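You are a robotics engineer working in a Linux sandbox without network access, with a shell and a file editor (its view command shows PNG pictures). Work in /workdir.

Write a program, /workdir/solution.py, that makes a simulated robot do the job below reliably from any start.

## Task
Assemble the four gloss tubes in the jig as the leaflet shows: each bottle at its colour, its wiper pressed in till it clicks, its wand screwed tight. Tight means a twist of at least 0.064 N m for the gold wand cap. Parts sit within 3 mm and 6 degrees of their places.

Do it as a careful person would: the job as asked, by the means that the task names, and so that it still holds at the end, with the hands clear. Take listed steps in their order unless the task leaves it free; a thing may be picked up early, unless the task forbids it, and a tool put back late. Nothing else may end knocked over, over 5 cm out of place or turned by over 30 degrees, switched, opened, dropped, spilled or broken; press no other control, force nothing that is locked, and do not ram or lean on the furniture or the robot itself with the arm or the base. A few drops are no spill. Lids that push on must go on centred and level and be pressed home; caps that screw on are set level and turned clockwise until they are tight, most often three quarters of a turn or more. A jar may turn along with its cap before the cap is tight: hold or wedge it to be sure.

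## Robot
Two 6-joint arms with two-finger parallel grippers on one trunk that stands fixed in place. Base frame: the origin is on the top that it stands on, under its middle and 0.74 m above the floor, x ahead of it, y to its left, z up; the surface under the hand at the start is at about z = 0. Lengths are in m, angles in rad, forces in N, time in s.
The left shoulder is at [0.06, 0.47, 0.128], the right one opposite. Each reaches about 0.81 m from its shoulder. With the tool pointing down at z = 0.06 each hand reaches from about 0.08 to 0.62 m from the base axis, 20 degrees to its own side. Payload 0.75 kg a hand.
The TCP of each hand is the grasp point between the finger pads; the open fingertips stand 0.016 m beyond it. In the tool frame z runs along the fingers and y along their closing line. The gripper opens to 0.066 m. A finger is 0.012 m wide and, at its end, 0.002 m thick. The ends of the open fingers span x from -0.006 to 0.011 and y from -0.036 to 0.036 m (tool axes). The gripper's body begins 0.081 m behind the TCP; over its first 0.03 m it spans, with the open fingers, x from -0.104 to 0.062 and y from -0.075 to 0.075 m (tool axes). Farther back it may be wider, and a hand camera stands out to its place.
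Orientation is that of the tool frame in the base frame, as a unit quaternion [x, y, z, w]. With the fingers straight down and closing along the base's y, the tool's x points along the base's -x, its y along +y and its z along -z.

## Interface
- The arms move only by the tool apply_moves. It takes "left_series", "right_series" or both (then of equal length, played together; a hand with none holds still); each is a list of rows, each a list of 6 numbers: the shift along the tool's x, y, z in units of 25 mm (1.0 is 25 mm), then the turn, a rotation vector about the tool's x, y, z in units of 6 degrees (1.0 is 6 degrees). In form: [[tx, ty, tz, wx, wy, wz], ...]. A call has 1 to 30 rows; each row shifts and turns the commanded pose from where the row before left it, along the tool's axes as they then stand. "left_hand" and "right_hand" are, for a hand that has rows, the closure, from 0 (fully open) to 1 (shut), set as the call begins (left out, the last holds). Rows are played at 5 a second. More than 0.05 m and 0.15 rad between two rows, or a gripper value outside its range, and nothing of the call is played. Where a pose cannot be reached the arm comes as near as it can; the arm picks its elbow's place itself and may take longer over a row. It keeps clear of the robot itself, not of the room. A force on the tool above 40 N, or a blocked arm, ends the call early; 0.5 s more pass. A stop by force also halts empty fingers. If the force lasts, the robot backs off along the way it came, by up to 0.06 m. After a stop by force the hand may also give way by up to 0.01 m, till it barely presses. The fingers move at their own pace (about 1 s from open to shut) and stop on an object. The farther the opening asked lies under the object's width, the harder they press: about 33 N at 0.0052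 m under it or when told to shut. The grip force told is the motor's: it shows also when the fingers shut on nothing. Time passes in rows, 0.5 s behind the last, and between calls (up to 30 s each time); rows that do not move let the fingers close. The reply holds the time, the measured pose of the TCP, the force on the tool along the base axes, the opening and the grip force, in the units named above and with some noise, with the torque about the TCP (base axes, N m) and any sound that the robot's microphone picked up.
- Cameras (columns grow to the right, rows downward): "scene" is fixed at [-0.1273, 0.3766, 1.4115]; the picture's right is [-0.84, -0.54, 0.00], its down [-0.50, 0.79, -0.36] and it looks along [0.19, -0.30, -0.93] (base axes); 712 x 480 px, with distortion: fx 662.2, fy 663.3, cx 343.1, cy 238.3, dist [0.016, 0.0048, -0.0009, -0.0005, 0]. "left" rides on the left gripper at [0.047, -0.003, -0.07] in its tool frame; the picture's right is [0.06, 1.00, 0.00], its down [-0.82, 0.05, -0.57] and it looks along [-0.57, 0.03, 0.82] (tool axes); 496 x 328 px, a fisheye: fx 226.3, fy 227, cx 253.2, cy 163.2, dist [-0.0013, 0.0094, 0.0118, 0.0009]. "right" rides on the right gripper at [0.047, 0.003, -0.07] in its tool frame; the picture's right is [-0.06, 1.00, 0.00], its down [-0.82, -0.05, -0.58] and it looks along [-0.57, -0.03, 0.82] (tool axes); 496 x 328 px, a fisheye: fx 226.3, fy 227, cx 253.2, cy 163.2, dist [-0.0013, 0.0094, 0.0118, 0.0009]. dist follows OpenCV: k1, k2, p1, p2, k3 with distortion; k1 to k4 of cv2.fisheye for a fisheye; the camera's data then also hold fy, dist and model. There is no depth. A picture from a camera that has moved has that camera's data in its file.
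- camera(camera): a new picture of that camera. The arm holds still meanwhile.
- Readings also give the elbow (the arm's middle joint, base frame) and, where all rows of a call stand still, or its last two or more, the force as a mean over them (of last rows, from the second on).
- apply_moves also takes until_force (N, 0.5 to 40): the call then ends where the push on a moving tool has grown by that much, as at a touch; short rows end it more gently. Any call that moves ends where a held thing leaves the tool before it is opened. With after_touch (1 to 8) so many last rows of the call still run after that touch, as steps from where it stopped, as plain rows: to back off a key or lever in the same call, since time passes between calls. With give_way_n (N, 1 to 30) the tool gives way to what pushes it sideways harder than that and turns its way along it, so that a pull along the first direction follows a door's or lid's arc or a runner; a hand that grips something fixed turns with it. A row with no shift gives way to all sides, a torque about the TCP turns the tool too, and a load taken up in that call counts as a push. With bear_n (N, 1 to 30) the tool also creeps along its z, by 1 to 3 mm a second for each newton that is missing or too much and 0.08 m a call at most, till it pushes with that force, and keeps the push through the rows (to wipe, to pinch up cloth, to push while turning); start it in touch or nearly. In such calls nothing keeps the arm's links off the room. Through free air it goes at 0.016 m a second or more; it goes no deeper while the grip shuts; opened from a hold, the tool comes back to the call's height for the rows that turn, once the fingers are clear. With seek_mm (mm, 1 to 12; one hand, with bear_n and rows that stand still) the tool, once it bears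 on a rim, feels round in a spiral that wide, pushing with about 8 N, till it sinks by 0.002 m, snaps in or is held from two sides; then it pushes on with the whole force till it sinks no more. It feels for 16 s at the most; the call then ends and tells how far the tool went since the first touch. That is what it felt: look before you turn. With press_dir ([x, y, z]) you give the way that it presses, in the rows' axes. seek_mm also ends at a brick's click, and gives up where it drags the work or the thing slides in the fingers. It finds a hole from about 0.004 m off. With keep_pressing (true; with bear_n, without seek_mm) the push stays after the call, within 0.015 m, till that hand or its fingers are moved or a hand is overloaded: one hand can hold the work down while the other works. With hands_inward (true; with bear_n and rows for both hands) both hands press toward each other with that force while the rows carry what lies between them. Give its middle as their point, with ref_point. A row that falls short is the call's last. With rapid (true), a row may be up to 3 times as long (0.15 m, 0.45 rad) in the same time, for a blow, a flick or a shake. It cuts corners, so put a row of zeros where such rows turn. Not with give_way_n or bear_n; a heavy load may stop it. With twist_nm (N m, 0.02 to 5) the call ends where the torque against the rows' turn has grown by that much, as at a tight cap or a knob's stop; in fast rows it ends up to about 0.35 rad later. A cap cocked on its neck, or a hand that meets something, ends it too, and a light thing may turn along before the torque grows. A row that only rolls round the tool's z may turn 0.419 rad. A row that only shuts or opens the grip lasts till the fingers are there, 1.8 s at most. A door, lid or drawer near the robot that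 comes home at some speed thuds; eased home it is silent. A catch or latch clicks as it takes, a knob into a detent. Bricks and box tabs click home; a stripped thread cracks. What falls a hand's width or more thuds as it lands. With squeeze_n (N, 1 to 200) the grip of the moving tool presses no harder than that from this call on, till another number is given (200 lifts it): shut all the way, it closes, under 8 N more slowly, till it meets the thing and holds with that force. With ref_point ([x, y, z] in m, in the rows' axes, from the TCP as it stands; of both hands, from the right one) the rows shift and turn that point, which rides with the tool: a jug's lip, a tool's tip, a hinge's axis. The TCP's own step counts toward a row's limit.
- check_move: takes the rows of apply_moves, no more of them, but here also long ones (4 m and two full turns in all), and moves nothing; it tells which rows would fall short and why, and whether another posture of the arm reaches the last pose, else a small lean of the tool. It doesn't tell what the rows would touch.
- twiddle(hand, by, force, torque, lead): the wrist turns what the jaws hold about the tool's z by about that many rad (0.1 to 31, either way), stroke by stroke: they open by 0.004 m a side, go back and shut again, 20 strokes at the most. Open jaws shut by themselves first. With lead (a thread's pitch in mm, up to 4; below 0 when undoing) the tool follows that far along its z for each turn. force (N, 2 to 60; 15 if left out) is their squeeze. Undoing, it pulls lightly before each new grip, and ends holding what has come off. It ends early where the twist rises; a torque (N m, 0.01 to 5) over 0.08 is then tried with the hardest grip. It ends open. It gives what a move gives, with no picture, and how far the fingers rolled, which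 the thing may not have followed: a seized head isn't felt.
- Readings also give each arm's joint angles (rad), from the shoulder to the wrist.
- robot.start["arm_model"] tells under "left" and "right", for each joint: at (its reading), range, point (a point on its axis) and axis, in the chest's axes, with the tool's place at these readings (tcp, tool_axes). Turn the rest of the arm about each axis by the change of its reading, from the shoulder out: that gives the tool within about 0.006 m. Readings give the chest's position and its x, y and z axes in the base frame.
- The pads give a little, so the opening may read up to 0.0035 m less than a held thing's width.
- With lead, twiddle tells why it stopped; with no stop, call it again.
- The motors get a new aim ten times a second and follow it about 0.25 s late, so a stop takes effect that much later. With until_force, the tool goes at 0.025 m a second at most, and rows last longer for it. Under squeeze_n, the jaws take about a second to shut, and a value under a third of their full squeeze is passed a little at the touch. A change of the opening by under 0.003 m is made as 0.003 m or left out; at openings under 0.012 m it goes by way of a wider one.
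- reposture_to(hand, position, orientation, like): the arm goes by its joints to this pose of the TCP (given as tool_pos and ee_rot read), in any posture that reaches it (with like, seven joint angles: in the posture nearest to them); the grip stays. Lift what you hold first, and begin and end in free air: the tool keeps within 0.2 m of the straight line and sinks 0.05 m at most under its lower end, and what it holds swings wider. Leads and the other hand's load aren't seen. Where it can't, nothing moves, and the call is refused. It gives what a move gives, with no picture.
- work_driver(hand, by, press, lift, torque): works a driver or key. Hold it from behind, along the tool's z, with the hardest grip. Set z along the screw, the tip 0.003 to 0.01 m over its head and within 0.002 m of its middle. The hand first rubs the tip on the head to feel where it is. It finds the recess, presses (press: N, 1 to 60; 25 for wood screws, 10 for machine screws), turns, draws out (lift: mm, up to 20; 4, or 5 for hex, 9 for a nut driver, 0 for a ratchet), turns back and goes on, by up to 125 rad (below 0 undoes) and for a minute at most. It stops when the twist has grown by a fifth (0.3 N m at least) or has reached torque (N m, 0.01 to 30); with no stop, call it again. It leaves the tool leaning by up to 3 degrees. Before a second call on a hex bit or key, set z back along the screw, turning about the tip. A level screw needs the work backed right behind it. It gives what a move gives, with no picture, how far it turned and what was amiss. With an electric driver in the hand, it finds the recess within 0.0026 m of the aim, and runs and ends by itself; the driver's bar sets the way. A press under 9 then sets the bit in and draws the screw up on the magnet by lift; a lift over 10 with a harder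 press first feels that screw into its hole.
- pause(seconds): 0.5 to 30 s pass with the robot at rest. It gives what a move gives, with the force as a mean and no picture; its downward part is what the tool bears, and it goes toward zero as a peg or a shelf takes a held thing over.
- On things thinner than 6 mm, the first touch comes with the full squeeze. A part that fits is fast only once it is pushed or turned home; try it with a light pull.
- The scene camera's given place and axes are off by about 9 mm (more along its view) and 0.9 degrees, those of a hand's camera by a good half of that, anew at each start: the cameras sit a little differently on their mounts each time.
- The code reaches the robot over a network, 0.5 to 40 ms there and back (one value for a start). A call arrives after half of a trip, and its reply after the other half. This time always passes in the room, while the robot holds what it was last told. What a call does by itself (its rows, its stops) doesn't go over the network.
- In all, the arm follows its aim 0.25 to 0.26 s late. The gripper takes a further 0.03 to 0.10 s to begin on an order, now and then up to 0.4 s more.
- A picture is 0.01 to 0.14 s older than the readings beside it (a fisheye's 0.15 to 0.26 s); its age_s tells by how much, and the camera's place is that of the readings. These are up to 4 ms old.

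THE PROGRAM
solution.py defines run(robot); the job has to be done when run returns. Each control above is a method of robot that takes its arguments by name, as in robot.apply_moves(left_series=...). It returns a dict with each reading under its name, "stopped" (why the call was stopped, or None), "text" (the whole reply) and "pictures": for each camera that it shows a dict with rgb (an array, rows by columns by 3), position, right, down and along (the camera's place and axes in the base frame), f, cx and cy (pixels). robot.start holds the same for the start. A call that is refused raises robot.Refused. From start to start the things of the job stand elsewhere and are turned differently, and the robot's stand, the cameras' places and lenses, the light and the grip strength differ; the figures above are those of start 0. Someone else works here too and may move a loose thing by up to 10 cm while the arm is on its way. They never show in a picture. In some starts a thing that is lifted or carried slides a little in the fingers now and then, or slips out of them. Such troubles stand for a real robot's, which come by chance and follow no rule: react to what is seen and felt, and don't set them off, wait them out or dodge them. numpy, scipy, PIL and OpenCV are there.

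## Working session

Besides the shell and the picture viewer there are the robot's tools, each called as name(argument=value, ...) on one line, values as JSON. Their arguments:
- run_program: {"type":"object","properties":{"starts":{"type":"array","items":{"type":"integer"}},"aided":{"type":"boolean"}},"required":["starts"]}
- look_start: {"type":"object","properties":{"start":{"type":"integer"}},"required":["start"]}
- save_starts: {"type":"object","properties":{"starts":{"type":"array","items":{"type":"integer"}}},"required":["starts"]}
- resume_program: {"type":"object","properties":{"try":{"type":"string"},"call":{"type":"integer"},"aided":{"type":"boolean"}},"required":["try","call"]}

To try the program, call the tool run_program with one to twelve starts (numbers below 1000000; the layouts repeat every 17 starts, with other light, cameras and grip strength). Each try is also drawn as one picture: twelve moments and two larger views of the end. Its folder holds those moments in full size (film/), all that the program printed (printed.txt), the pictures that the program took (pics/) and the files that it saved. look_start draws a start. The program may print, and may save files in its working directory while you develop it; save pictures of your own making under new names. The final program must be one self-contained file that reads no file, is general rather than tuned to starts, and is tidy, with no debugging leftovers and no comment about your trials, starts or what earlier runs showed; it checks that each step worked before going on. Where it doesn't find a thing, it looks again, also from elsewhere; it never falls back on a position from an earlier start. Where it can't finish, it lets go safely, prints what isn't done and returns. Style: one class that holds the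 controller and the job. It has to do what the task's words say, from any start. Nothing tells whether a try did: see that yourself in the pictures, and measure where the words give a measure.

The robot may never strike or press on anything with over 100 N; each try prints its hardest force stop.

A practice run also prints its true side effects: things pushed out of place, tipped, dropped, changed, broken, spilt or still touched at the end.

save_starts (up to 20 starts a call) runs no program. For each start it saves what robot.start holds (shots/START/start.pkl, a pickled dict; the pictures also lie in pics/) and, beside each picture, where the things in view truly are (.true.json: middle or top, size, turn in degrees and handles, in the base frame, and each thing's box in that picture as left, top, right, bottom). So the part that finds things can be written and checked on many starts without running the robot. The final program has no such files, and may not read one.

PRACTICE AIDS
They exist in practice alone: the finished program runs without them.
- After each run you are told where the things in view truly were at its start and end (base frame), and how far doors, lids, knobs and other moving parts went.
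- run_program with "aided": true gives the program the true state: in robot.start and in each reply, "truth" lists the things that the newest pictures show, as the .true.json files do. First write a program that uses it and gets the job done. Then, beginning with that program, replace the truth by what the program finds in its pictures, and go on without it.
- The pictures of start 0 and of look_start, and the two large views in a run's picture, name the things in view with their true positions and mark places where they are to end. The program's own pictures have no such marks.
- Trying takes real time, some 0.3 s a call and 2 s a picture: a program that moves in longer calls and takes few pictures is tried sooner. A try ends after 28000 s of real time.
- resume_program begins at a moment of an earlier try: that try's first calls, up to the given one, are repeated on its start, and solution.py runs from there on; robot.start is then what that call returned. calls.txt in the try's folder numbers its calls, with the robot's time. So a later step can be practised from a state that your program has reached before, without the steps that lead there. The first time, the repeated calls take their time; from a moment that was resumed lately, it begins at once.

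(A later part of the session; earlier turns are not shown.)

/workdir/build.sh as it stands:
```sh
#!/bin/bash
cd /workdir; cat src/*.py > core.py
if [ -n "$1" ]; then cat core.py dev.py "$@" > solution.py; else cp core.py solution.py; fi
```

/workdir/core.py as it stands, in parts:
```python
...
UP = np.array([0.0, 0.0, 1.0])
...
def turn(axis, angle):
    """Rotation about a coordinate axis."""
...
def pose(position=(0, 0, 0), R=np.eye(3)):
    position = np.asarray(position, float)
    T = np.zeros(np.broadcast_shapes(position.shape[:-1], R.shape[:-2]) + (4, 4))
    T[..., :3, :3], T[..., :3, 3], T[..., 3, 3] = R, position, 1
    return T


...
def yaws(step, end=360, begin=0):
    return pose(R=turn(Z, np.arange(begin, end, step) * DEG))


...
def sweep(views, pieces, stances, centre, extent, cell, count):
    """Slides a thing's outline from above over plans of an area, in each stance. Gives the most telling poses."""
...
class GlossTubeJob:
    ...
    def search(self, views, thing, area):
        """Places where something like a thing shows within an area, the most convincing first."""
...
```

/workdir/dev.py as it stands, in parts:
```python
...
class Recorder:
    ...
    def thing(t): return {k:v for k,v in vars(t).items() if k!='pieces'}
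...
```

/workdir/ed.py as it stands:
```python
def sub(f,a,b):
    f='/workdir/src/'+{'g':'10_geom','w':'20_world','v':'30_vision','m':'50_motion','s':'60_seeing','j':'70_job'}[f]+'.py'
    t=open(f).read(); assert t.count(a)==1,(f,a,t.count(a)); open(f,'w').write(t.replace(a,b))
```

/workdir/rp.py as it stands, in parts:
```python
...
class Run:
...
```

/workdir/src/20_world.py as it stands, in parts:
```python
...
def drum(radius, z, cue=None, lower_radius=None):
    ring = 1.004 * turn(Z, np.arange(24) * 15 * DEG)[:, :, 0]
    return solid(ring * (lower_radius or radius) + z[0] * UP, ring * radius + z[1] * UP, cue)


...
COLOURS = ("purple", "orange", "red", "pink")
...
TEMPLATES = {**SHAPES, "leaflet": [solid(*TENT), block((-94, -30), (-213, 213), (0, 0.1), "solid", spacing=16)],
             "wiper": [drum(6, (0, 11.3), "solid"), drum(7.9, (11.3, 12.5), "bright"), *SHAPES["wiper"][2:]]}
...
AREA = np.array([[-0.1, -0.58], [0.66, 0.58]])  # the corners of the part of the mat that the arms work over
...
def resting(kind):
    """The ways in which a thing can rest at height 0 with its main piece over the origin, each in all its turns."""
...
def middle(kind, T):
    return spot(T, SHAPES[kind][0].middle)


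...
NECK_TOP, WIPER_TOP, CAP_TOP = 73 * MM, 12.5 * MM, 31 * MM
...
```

run_program(starts=[118,120], aided=true)

```text
start 118: the program ran to its end; ended at 3158 s after 2020 calls; force stops 0; side effects: none; picture: runs/032_start118/film.png
truly, at the start (base frame, m): capping jig middle [0.268, 0.073, 0.017], turned -90.0 degrees; pink gloss bottle middle [0.364, 0.163, 0.037], turned 87.0 degrees; red gloss bottle middle [0.159, 0.359, 0.037], turned 19.0 degrees; orange gloss bottle middle [0.119, 0.154, 0.037], turned -103.0 degrees; purple gloss bottle middle [0.323, 0.348, 0.043], turned -93.0 degrees; neck wiper middle [0.26, -0.145, 0.014], turned -109.0 degrees; gold wand cap middle [0.228, -0.115, 0.015], turned 169.0 degrees; neck wiper middle [0.123, -0.289, 0.006], turned -116.0 degrees; gold wand cap middle [0.27, -0.07, 0.01], turned 173.0 degrees; neck wiper middle [0.182, -0.215, 0.006], turned -85.0 degrees; gold wand cap middle [0.36, 0.074, 0.01], turned -113.0 degrees; neck wiper middle [0.167, -0.274, 0.006], turned 77.0 degrees; gold wand cap middle [0.297, -0.32, 0.019], turned -167.0 degrees; gloss tube leaflet middle [0.528, 0.048, 0.133], turned -89.0 degrees; black air hose middle [0.443, -0.295, 0.004]; wand rack middle [0.288, -0.198, 0.034], turned -90.0 degrees
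truly, at the end (base frame, m): capping jig middle [0.268, 0.073, 0.017], turned -90.0 degrees; pink gloss bottle middle [0.276, 0.16, 0.047], turned 90.0 degrees; red gloss bottle middle [0.276, 0.102, 0.047], turned -90.0 degrees; orange gloss bottle middle [0.276, 0.044, 0.047], turned 179.0 degrees; purple gloss bottle middle [0.276, -0.014, 0.047], turned 179.0 degrees; neck wiper middle [0.276, 0.16, 0.078], turned -133.0 degrees; gold wand cap middle [0.276, 0.044, 0.061], turned -87.0 degrees; gold wand cap middle [0.297, -0.074, 0.044], turned 3.0 degrees; gold wand cap middle [0.276, -0.014, 0.061], turned 149.0 degrees; gold wand cap middle [0.276, 0.102, 0.061], turned -155.0 degrees; bottle board middle [0.289, 0.318, 0.008], turned -92.0 degrees; wand rack middle [0.288, -0.198, 0.034], turned -90.0 degrees; black hose plug middle [0.421, -0.407, 0.007], turned 0.0 degrees; black air hose middle [0.443, -0.295, 0.004]; blue air hose middle [0.443, 0.44, 0.004]; black hose plug middle [0.465, -0.407, 0.007], turned 0.0 degrees
Setback: the left arm was stopped on its way
Setback: the wiper doesn't show straight in the purple tube
Setback: the wiper is not where it was
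Setback: the left arm was stopped on its way
Setback: the right arm was stopped on its way
Setback: no wand is in sight
Setback: no wand is in sight
Setback: no wand is in sight
Setback: the wand is not where it was
Setback: no wand is in sight
Setback: no wand is in sight
Setback: no wand is in sight
Setback: no wand is in sight
Setback: no wand is in sight
Setback: the wand is not where it was
Setback: no wand is in sight
Setback: no wand is in sight
Setback: no wand is in sight
Setback: no wand is in sight
Setback: the wand is not where it was
The purple tube is finished.
The orange tube is finished.
The red tube is finished.
The pink tube is not finished: it has no wand.

start 120: the program ran to its end; ended at 1962 s after 1264 calls; force stops 3, the hardest at 50 N; side effects: none; picture: runs/032_start120/film.png
truly, at the start (base frame, m): capping jig middle [0.268, 0.073, 0.017], turned -90.0 degrees; pink gloss bottle middle [0.319, 0.282, 0.043], turned -95.0 degrees; red gloss bottle middle [0.16, 0.344, 0.037], turned 138.0 degrees; orange gloss bottle middle [0.131, 0.113, 0.037], turned 90.0 degrees; purple gloss bottle middle [0.324, 0.346, 0.043], turned -95.0 degrees; neck wiper middle [0.187, -0.089, 0.006], turned -141.0 degrees; gold wand cap middle [0.374, -0.282, 0.011], turned -143.0 degrees; neck wiper middle [0.158, -0.194, 0.006], turned -57.0 degrees; gold wand cap middle [0.35, -0.035, 0.011], turned -14.0 degrees; neck wiper middle [0.199, -0.238, 0.006], turned -110.0 degrees; gold wand cap middle [0.407, -0.266, 0.011], turned 67.0 degrees; neck wiper middle [0.212, -0.334, 0.006], turned -154.0 degrees; gold wand cap middle [0.377, -0.154, 0.01], turned 129.0 degrees; gloss tube leaflet middle [0.518, 0.072, 0.133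], turned -90.0 degrees; wand rack middle [0.288, -0.198, 0.034], turned -90.0 degrees; bottle board middle [0.29, 0.317, 0.008], turned -95.0 degrees
truly, at the end (base frame, m): capping jig middle [0.268, 0.073, 0.017], turned -90.0 degrees; pink gloss bottle middle [0.276, 0.16, 0.047], turned -91.0 degrees; red gloss bottle middle [0.276, 0.102, 0.047], turned -91.0 degrees; orange gloss bottle middle [0.276, 0.044, 0.047], turned 89.0 degrees; purple gloss bottle middle [0.276, -0.014, 0.047], turned 180.0 degrees; gold wand cap middle [0.276, 0.044, 0.061], turned -66.0 degrees; gold wand cap middle [0.276, -0.014, 0.061], turned 157.0 degrees; gold wand cap middle [0.276, 0.102, 0.061], turned 26.0 degrees; gold wand cap middle [0.276, 0.16, 0.061], turned -110.0 degrees; bottle board middle [0.289, 0.317, 0.008], turned -95.0 degrees; wand rack middle [0.287, -0.2, 0.034], turned -90.0 degrees; black hose plug middle [0.421, -0.407, 0.007], turned 0.0 degrees; blue air hose middle [0.443, 0.44, 0.004]; black air hose middle [0.443, -0.295, 0.004]; black hose plug middle [0.465, -0.407, 0.007], turned 0.0 degrees; blue hose plug middle [0.421, 0.552, 0.007], turned 180.0 degrees
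Setback: the jig is not where it was
Setback: the left arm was stopped on its way
Setback: the red bottle is not where it was
Setback: the right arm was stopped on its way
Setback: the wiper doesn't show straight in the red tube
Setback: the fingers met something beside the wiper
Setback: the fingers met something beside the wiper
Setback: the wiper is not between the fingers
Setback: the wiper is not where it was
Setback: there is no room to take the wiper
Setback: the wiper is not between the fingers
Setback: the wiper is not between the fingers
Setback: the right arm was stopped on its way
The purple tube is finished.
The orange tube is finished.
The red tube is finished.
The pink tube is finished.
```

```bash
cd /workdir && cp -r src src_032 && ls j*.py k*.py && cat > e36.py <<'E'
from ed import sub
sub('s','''    def search(self, views, thing, area):
        """Places where something like a thing shows within an area, the most convincing first."""
''','''    def search(self, views, thing, area, template=None, ways=None):
        """Places where something like a thing shows within an area, the most convincing first."""
        template, ways = template or TEMPLATES[thing.kind], ways or resting(thing.kind)
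''')
sub('s','''itertools.product(levels, resting(thing.kind)):''','''itertools.product(levels, ways):''')
sub('s','''sweep(views, TEMPLATES[thing.kind], stances,''','''sweep(views, template, stances,''')
sub('s','''    def missing(self, kind):
''','''    def upended(self, views, thing, area):
        """Places where a wand stands on its cap, which then mirrors the mat instead of showing gold."""
        stances = yaws(360) @ pose(CAP_TOP * UP, turn(Y, np.pi))
        return self.search(views, thing, area, [drum(11, (0, 31), "solid")], [stances])

    def missing(self, kind):
''')
sub('s','''        searches = [self.search, self.rummage] if kind in ("wand", *COLOURS) else [self.search]
''','''        searches = [self.search, self.rummage, self.upended][:3 if kind == "wand" else 2 if kind in COLOURS else 1]
''')
E
python3 e36.py && ./build.sh && cat > c24.py <<'E'
import sys
from rp import *
for run,p in (('031_start116',[.309,-.158,.0155]),('032_start118',[.297,-.074,.0155]))[int(sys.argv[1]):][:1]:
    R=Run(run); n=0
    for k,(c,name,st,args) in enumerate(R.snaps):
        if name!='take_stock' or c<500 or not any(t['kind']=='wand' and not t['seen'] for t in st['things']): continue
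        job=R.job(st,True); area=args[1] if len(args)>1 and args[1] is not None else AREA
        views=job.views[-4:] if area is not AREA else job.views
        F=job.upended(views,job.missing('wand')[0],area)
        print(run,c,len(views),'tries',job.tries,[('TRUE' if norm(middle('wand',f.pose)-p)<.012 else np.round(middle('wand',f.pose)*1e3).tolist(),round(float(f.worth),2)) for f in F[:4]],flush=True)
        n+=1
        if n>7: break
E
(OMP_NUM_THREADS=1 python3 c24.py 0 > /tmp/o0 2>&1 & OMP_NUM_THREADS=1 python3 c24.py 1 > /tmp/o1 2>&1; wait); cat /tmp/o0 /tmp/o1 | cut -c1-250; grep -E "DROP|see_again wand|take wand" runs/032_start118/dev.txt | cut -c1-170
```

```text
j0.py
j1.py
jigfit.py
k1.py
kin.py
031_start116 519 4 tries 1 [('TRUE', 0.15), ([301.0, -136.0, 16.0], 0.05), ([237.0, 16.0, 50.0], 0.01), ([299.0, -118.0, 84.0], 0.01)]
031_start116 629 16 tries 0 [('TRUE', 0.19), ([234.0, 3.0, 50.0], 0.04), ([172.0, 378.0, 22.0], 0.02), ([296.0, -104.0, 24.0], 0.02)]
031_start116 642 4 tries 0 [([186.0, -14.0, 50.0], 0.01), ([294.0, -108.0, 84.0], 0.01), ([280.0, -91.0, 24.0], 0.01), ([237.0, 149.0, 50.0], 0.01)]
031_start116 691 16 tries 1 [('TRUE', 0.18), ([171.0, 376.0, 22.0], 0.03), ([235.0, 5.0, 50.0], 0.03), ([231.0, 176.0, 50.0], 0.01)]
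031_start116 741 16 tries 2 [([172.0, 378.0, 22.0], 0.04), ([176.0, 378.0, 32.0], 0.03), ([245.0, 376.0, 22.0], 0.01), ([168.0, 379.0, 32.0], 0.01)]
031_start116 791 16 tries 3 [([171.0, 378.0, 22.0], 0.02), ([233.0, 177.0, 50.0], 0.02), ([166.0, 276.0, 22.0], 0.02), ([571.0, -148.0, 16.0], 0.01)]
031_start116 841 16 tries 4 [('TRUE', 0.21), ([233.0, 32.0, 50.0], 0.02), ([290.0, -145.0, 84.0], 0.01), ([268.0, 378.0, 22.0], 0.01)]
031_start116 891 16 tries 5 [([171.0, 378.0, 22.0], 0.03), ([172.0, 379.0, 32.0], 0.02), ([473.0, 537.0, 16.0], 0.01), ([195.0, -14.0, 50.0], 0.01)]
032_start118 799 4 tries 1 [('TRUE', 0.27), ([350.0, -95.0, 24.0], 0.02), ([300.0, -5.0, 50.0], 0.02), ([313.0, 6.0, 16.0], 0.01)]
032_start118 849 16 tries 1 [('TRUE', 0.19), ('TRUE', 0.1), ([333.0, -88.0, 24.0], 0.03), ([290.0, 94.0, 50.0], 0.02)]
032_start118 862 4 tries 1 [('TRUE', 0.16), ([448.0, -140.0, 16.0], 0.01), ([339.0, -91.0, 24.0], 0.01), ([249.0, 121.0, 50.0], 0.01)]
032_start118 911 16 tries 2 [('TRUE', 0.2), ([450.0, -156.0, 16.0], 0.02), ([314.0, -105.0, 24.0], 0.02), ([292.0, 89.0, 50.0], 0.01)]
032_start118 924 4 tries 2 [([600.0, 687.0, 16.0], 0.01), ([421.0, 431.0, 16.0], 0.01), ([500.0, 686.0, 16.0], 0.0), ([453.0, 686.0, 16.0], 0.0)]
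032_start118 973 16 tries 3 [('TRUE', 0.22), ([292.0, 99.0, 50.0], 0.04), ([287.0, -48.0, 50.0], 0.01), ([163.0, -511.0, 16.0], 0.01)]
032_start118 986 4 tries 3 [('TRUE', 0.25), ([300.0, 117.0, 50.0], 0.03), ([321.0, -93.0, 84.0], 0.01), ([198.0, 109.0, 16.0], 0.01)]
032_start118 1036 16 tries 4 [('TRUE', 0.23), ([295.0, 18.0, 50.0], 0.02), ([314.0, -104.0, 24.0], 0.02), ([285.0, -48.0, 50.0], 0.02)]
 146  234  140    DROP orange [121.1 150.1 146.4]
 258  370  169        see_again wand True err [ 2.1 -0.1  0.3] tilt 89/88 sh 0.82/149 last 0.82/149 n1
 289  416  184        see_again wand True err [ 4.4  1.7 -4.4] tilt 90/95 sh 0.72/155 last 0.72/155 n1
 505  746  293    DROP wiper [129.8  13.  105.8]
 615  893  347      take wand@[373. 100.  11.] left a61 h16 o38 lean28 side0 c2.4
 618  908  347        see_again wand True err [ 2.3 -0.3  0.1] tilt 88/88 sh 0.84/146 last 0.83/146 n9
 622  914  350        see_again wand True err [ 2.  -0.6 -0. ] tilt 89/88 sh 0.88/142 last 0.87/142 n9
 658  957  371      take wand@[ 205. -110.   11.] right a61 h16 o38 lean29 side-0 c3.0
 662  979  372        see_again wand True err [ 6.8 -1.2 -3.2] tilt 92/95 sh 0.82/127 last 0.16/127 n9
 662  979  372        see_again wand True err [ 3.3 -0.5  0.8] tilt 90/88 sh 0.85/131 last 0.85/131 n1
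 665  983  374        see_again wand True err [ 5.5 -1.  -0. ] tilt 95/95 sh 0.87/143 last 0.87/143 n9
 702 1027  393      take wand@[ 297. -294.   19.] right a90 h-34 o13 lean0 side0 c3.6
 705 1041  394        see_again wand True err [ 6.7 -0.8 -0.7] tilt 89/90 sh 0.80/118 last 0.32/118 n9
 708 1045  395        see_again wand True err [ 6.9 -1.2 -0.9] tilt 89/90 sh 0.90/108 last 0.90/108 n9
 728 1072  404      take wand@[ 168. -180.   11.] right a61 h16 o29 lean29 side0 c2.1
 731 1081  404        see_again wand True err [ 3.9 -1.7 -0.6] tilt 90/90 sh 0.83/121 last 0.81/121 n9
 734 1085  406        see_again wand True err [ 3.9 -1.7 -0.3] tilt 90/90 sh 0.90/142 last 0.89/142 n9
 769 1127  487      take wand@[301. -73.  11.] right a112 h-10 o13 lean26 side-15 c5.8
 772 1161  488        see_again wand True err [ 2.9 -0.5  1.2] tilt 91/88 sh 0.92/91 last 0.90/91 n9
 776 1167  491        see_again wand True err [ 2.6 -1.1  2. ] tilt 92/88 sh 0.77/126 last 0.76/126 n9
 784 1174  491        DROP wand [266.2 -71.8 103. ]
1049 1635  671      take wand@[201. 161.  11.] left a70 h16 o29 lean20 side0 c2.8
1052 1652  672        see_again wand False err [-53.5  41.1 -56. ] tilt 90/0 sh 0.02/96 last 0.02/96 n9
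1689 2595  971      take wand@[193. 130.  11.] left a61 h16 o29 lean29 side0 c2.9
1692 2611  972        see_again wand False err [-59.9  11.4 -50. ] tilt 90/0 sh 0.01/96 last 0.01/84 n9
2015 3136 1150      take wand@[240. 140.  45.] right a61 h16 o29 lean41 side-30 c5.2
2019 3154 1151        see_again wand False err [-29.4  65.  -16. ] tilt 90/0 sh 0.08/133 last 0.08/146 n9
```

```bash
cd /workdir && ./build.sh && python3 -c "import solution" && md5sum solution.py sol_024.py && wc -l solution.py && awk 'length>120' solution.py | wc -l && ls runs | tail -5
```

```text
8e2062d23b05dd97e7fc4e9774071e78  solution.py
53b2a92dcc51182a963ce9208e309dc9  sol_024.py
1810 solution.py
0
031_start120
031_start121
031_start122
032_start118
032_start120
```

```bash
cd /workdir && diff sol_024.py solution.py
```

```text
424c424,425
<         + holds((45, 60, 80), [51], 7, 24, (44, 34), 0.4) + holds((80, 115), [20], 7, 24, [36], 3),
---
>         + holds((45, 60, 80), [51], 7, 24, (44, 34), 0.4) + holds((80, 115), [20], 7, 24, [36], 3)
>         + holds((80, 100), [35], 7, 24, [36], 5, rolls=[180]),
893a895,899
>     def wiggle(self, hand, point):
>         """Turns the hand a little to and fro about the vertical through a point, while it keeps its push."""
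>         turns = np.outer([1, 1, -1, -1, 0], leeway(0, 0, 0, 0, 0, 2.5))
>         return self.play(hand, nudged(self.arms[hand].aim, pose(point), turns))
> 
1142c1148
<     def search(self, views, thing, area):
---
>     def search(self, views, thing, area, template=None, ways=None):
1143a1150
>         template, ways = template or TEMPLATES[thing.kind], ways or resting(thing.kind)
1155c1162
<         for (level, corners), stances in itertools.product(levels, resting(thing.kind)):
---
>         for (level, corners), stances in itertools.product(levels, ways):
1160c1167
<             for score, T in sweep(views, TEMPLATES[thing.kind], stances, corners.mean(0), extent, cell, count):
---
>             for score, T in sweep(views, template, stances, corners.mean(0), extent, cell, count):
1183a1191,1195
>     def upended(self, views, thing, area):
>         """Places where a wand stands on its cap, which then mirrors the mat instead of showing gold."""
>         stances = yaws(360) @ pose(CAP_TOP * UP, turn(Y, np.pi))
>         return self.search(views, thing, area, [drum(11, (0, 31), "solid")], [stances])
> 
1189c1201
<         searches = [self.search, self.rummage] if kind in ("wand", *COLOURS) else [self.search]
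---
>         searches = [self.search, self.rummage, self.upended][:3 if kind == "wand" else 2 if kind in COLOURS else 1]
1283c1295
<         """Measures how a part sits in the fingers. Tells False if it seems to have turned but doesn't show clearly."""
---
>         """Measures how a part sits in the fingers. Tells False if it seems to have slid but doesn't show clearly."""
1288,1293c1300,1316
<         frame, spread = view.tool @ pose(held.hold.point), leeway(2, 0.7, 2, 1, 2, 1.5)
<         slides = grid((0, -6, 6), [0], (0, -6, 6), [0], (0, -9, 9, -18, 18, -27, 27), [0]) * MM_DEG
<         fits = [fit([view], held.pieces, T, spread, frame, (7, 5, 3, 2, 2))
<                 for T in nudged(view.tool @ held.grip, frame, slides)]
<         found = max(fits, key=lambda found: found.shown * (found.share - 1 / 3 + 0.08 * (found is fits[0])))
<         if found.share > (0.55 if held.kind in COLOURS else 0.4 if before_mat else 0.6):
---
>         T, frame = view.tool @ held.grip, view.tool @ pose(held.hold.point)
>         spread, reaches = leeway(2, 0.7, 2, 1, 2, 1.5), (7, 5, 3, 2, 2)
> 
>         def slides(pieces, shifts, tilts):
>             guesses = nudged(T, frame, grid(shifts, [0], shifts, [0], tilts, [0]) * MM_DEG)
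>             return [fit([view], pieces, guess, spread, frame, reaches) for guess in guesses]
> 
>         if held.kind == "wand" and not before_mat:  # only its cap stands out, and tells whether it has stayed put
>             cap = held.pieces[:1]
>             unmoved = fit([view], cap, T, leeway(0.3, 0.3, 3, 0.1, 0.1, 0.1), T, reaches)
>             return unmoved.share > 0.8 * clearest(slides(cap, [0], (0, -12, 12))).share
>         near, *others = slides(held.pieces, (0, -6, 6), (0, -9, 9, -18, 18, -27, 27))
>         far = max(others, key=lambda found: found.shown * (found.share - 1 / 3))
>         found = far if far.share > near.share + 0.1 else near
>         turned = found.pose[:3, 2] @ T[:3, 2] < np.cos(5 * DEG)
>         doubtful = turned and not before_mat  # one of the jig's labels can pass for a bottle's side
>         if found.share > (0.55 if held.kind in COLOURS else 0.4) and not doubtful:
1296c1319
<         return found.pose[:3, 2] @ (view.tool @ held.grip)[:3, 2] > np.cos(5 * DEG)
---
>         return not turned
1321c1344
<         return found.share > 0.3
---
>         return found.share > (0.42 if kind == "wand" and self.tries < 3 else 0.3)
1549a1573,1578
>         square = self.arms[hand].held.kind in COLOURS
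> 
>         def height():
>             self.feel_held(hand)
>             return -self.miss(hand, tool, tip)[2]
> 
1556,1558c1585,1588
<                 self.feel_held(hand)
<                 height = -self.miss(hand, T, tip)[2]
<                 if not moving or height > rise + 3.5 * MM:
---
>                 reached = height()
>                 if moving and square and reached > max(rise + 3.5 * MM, way.home):  # its corners may have caught
>                     moving = self.wiggle(hand, spot(T, tip))
>                 if not moving or height() > max(rise + 3.5 * MM, reached - 2 * MM):
1560c1590
<             if height < way.home:
---
>             if height() < way.home:
1562c1592
<             self.rise(hand, way.entry + 7 * MM - height)
---
>             self.rise(hand, way.entry + 7 * MM - height())
1597c1627
<             if not self.see_in_hand(view) and not self.tries:
---
>             if not self.see_in_hand(view) and self.tries < 2:
1754c1784
<     def run(self):
---
>     def assemble(self):
1756,1764c1786,1788
<         ready, failures = False, collections.Counter()
<         while not ready and self.tries < 3:
<             ready = self.attempt(self.prepare)
<             self.tries += 1
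<         while ready:
<             pending = [(colour, stage) for colour, stage in self.stages.items()
<                        if stage < TIGHT and failures[colour, stage] < PATIENCE]
<             if not pending:
<                 break
---
>         failures = collections.Counter()
>         while pending := [(colour, stage) for colour, stage in self.stages.items()
>                           if stage < TIGHT and failures[colour, stage] < PATIENCE]:
1768a1793,1801
> 
>     def run(self):
>         ready = False
>         while not ready and self.tries < 3:
>             ready = self.attempt(self.prepare)
>             self.tries += 1
>         if ready:
>             self.assemble()
>             self.assemble()  # a part that was hidden or hemmed in may be free now that the others are gone
```

```bash
cd /workdir && cp solution.py sol_033.py && cp -r src src_033 && sed -n 1,60p solution.py
```

```text
"""Assembles four lip-gloss tubes in a jig: bottles, then wipers, then wands.

Lengths are in metres and angles in radians. A pose is a 4 x 4 matrix in the base frame.
A part's z axis points the way that is up in the finished tube.
"""
import collections
import contextlib
import itertools
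import re
from types import SimpleNamespace as Record

import cv2
import numpy as np
from numpy.linalg import inv, norm
from scipy.ndimage import gaussian_filter, maximum_filter
from scipy.optimize import least_squares
from scipy.spatial.transform import Rotation

MM = 0.001
DEG = np.pi / 180
MM_DEG = np.array([MM] * 3 + [DEG] * 3)  # units of a shift and a turn
UP = np.array([0.0, 0.0, 1.0])
X, Y, Z = 0, 1, 2


# ---------------------------------------------------------------- geometry (all of it takes batches)

def unit(v):
    return v / (norm(v, axis=-1, keepdims=True) + 1e-12)


def turn(axis, angle):
    """Rotation about a coordinate axis."""
    angle = np.asarray(angle, float)
    i, j = (axis + 1) % 3, (axis + 2) % 3
    R = np.zeros(angle.shape + (3, 3))
    R[..., axis, axis] = 1
    R[..., i, i] = R[..., j, j] = np.cos(angle)
    R[..., j, i], R[..., i, j] = np.sin(angle), -np.sin(angle)
    return R


def rot(vector):
    return Rotation.from_rotvec(vector).as_matrix()


def rotvec(R):
    return Rotation.from_matrix(R).as_rotvec()


def pose(position=(0, 0, 0), R=np.eye(3)):
    position = np.asarray(position, float)
    T = np.zeros(np.broadcast_shapes(position.shape[:-1], R.shape[:-2]) + (4, 4))
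    T[..., :3, :3], T[..., :3, 3], T[..., 3, 3] = R, position, 1
    return T


def place(T, points):
    """Points given in the frame T, in the frame that T is given in."""
    return np.asarray(points, float) @ np.swapaxes(T[..., :3, :3], -1, -2) + T[..., None, :3, 3]
```

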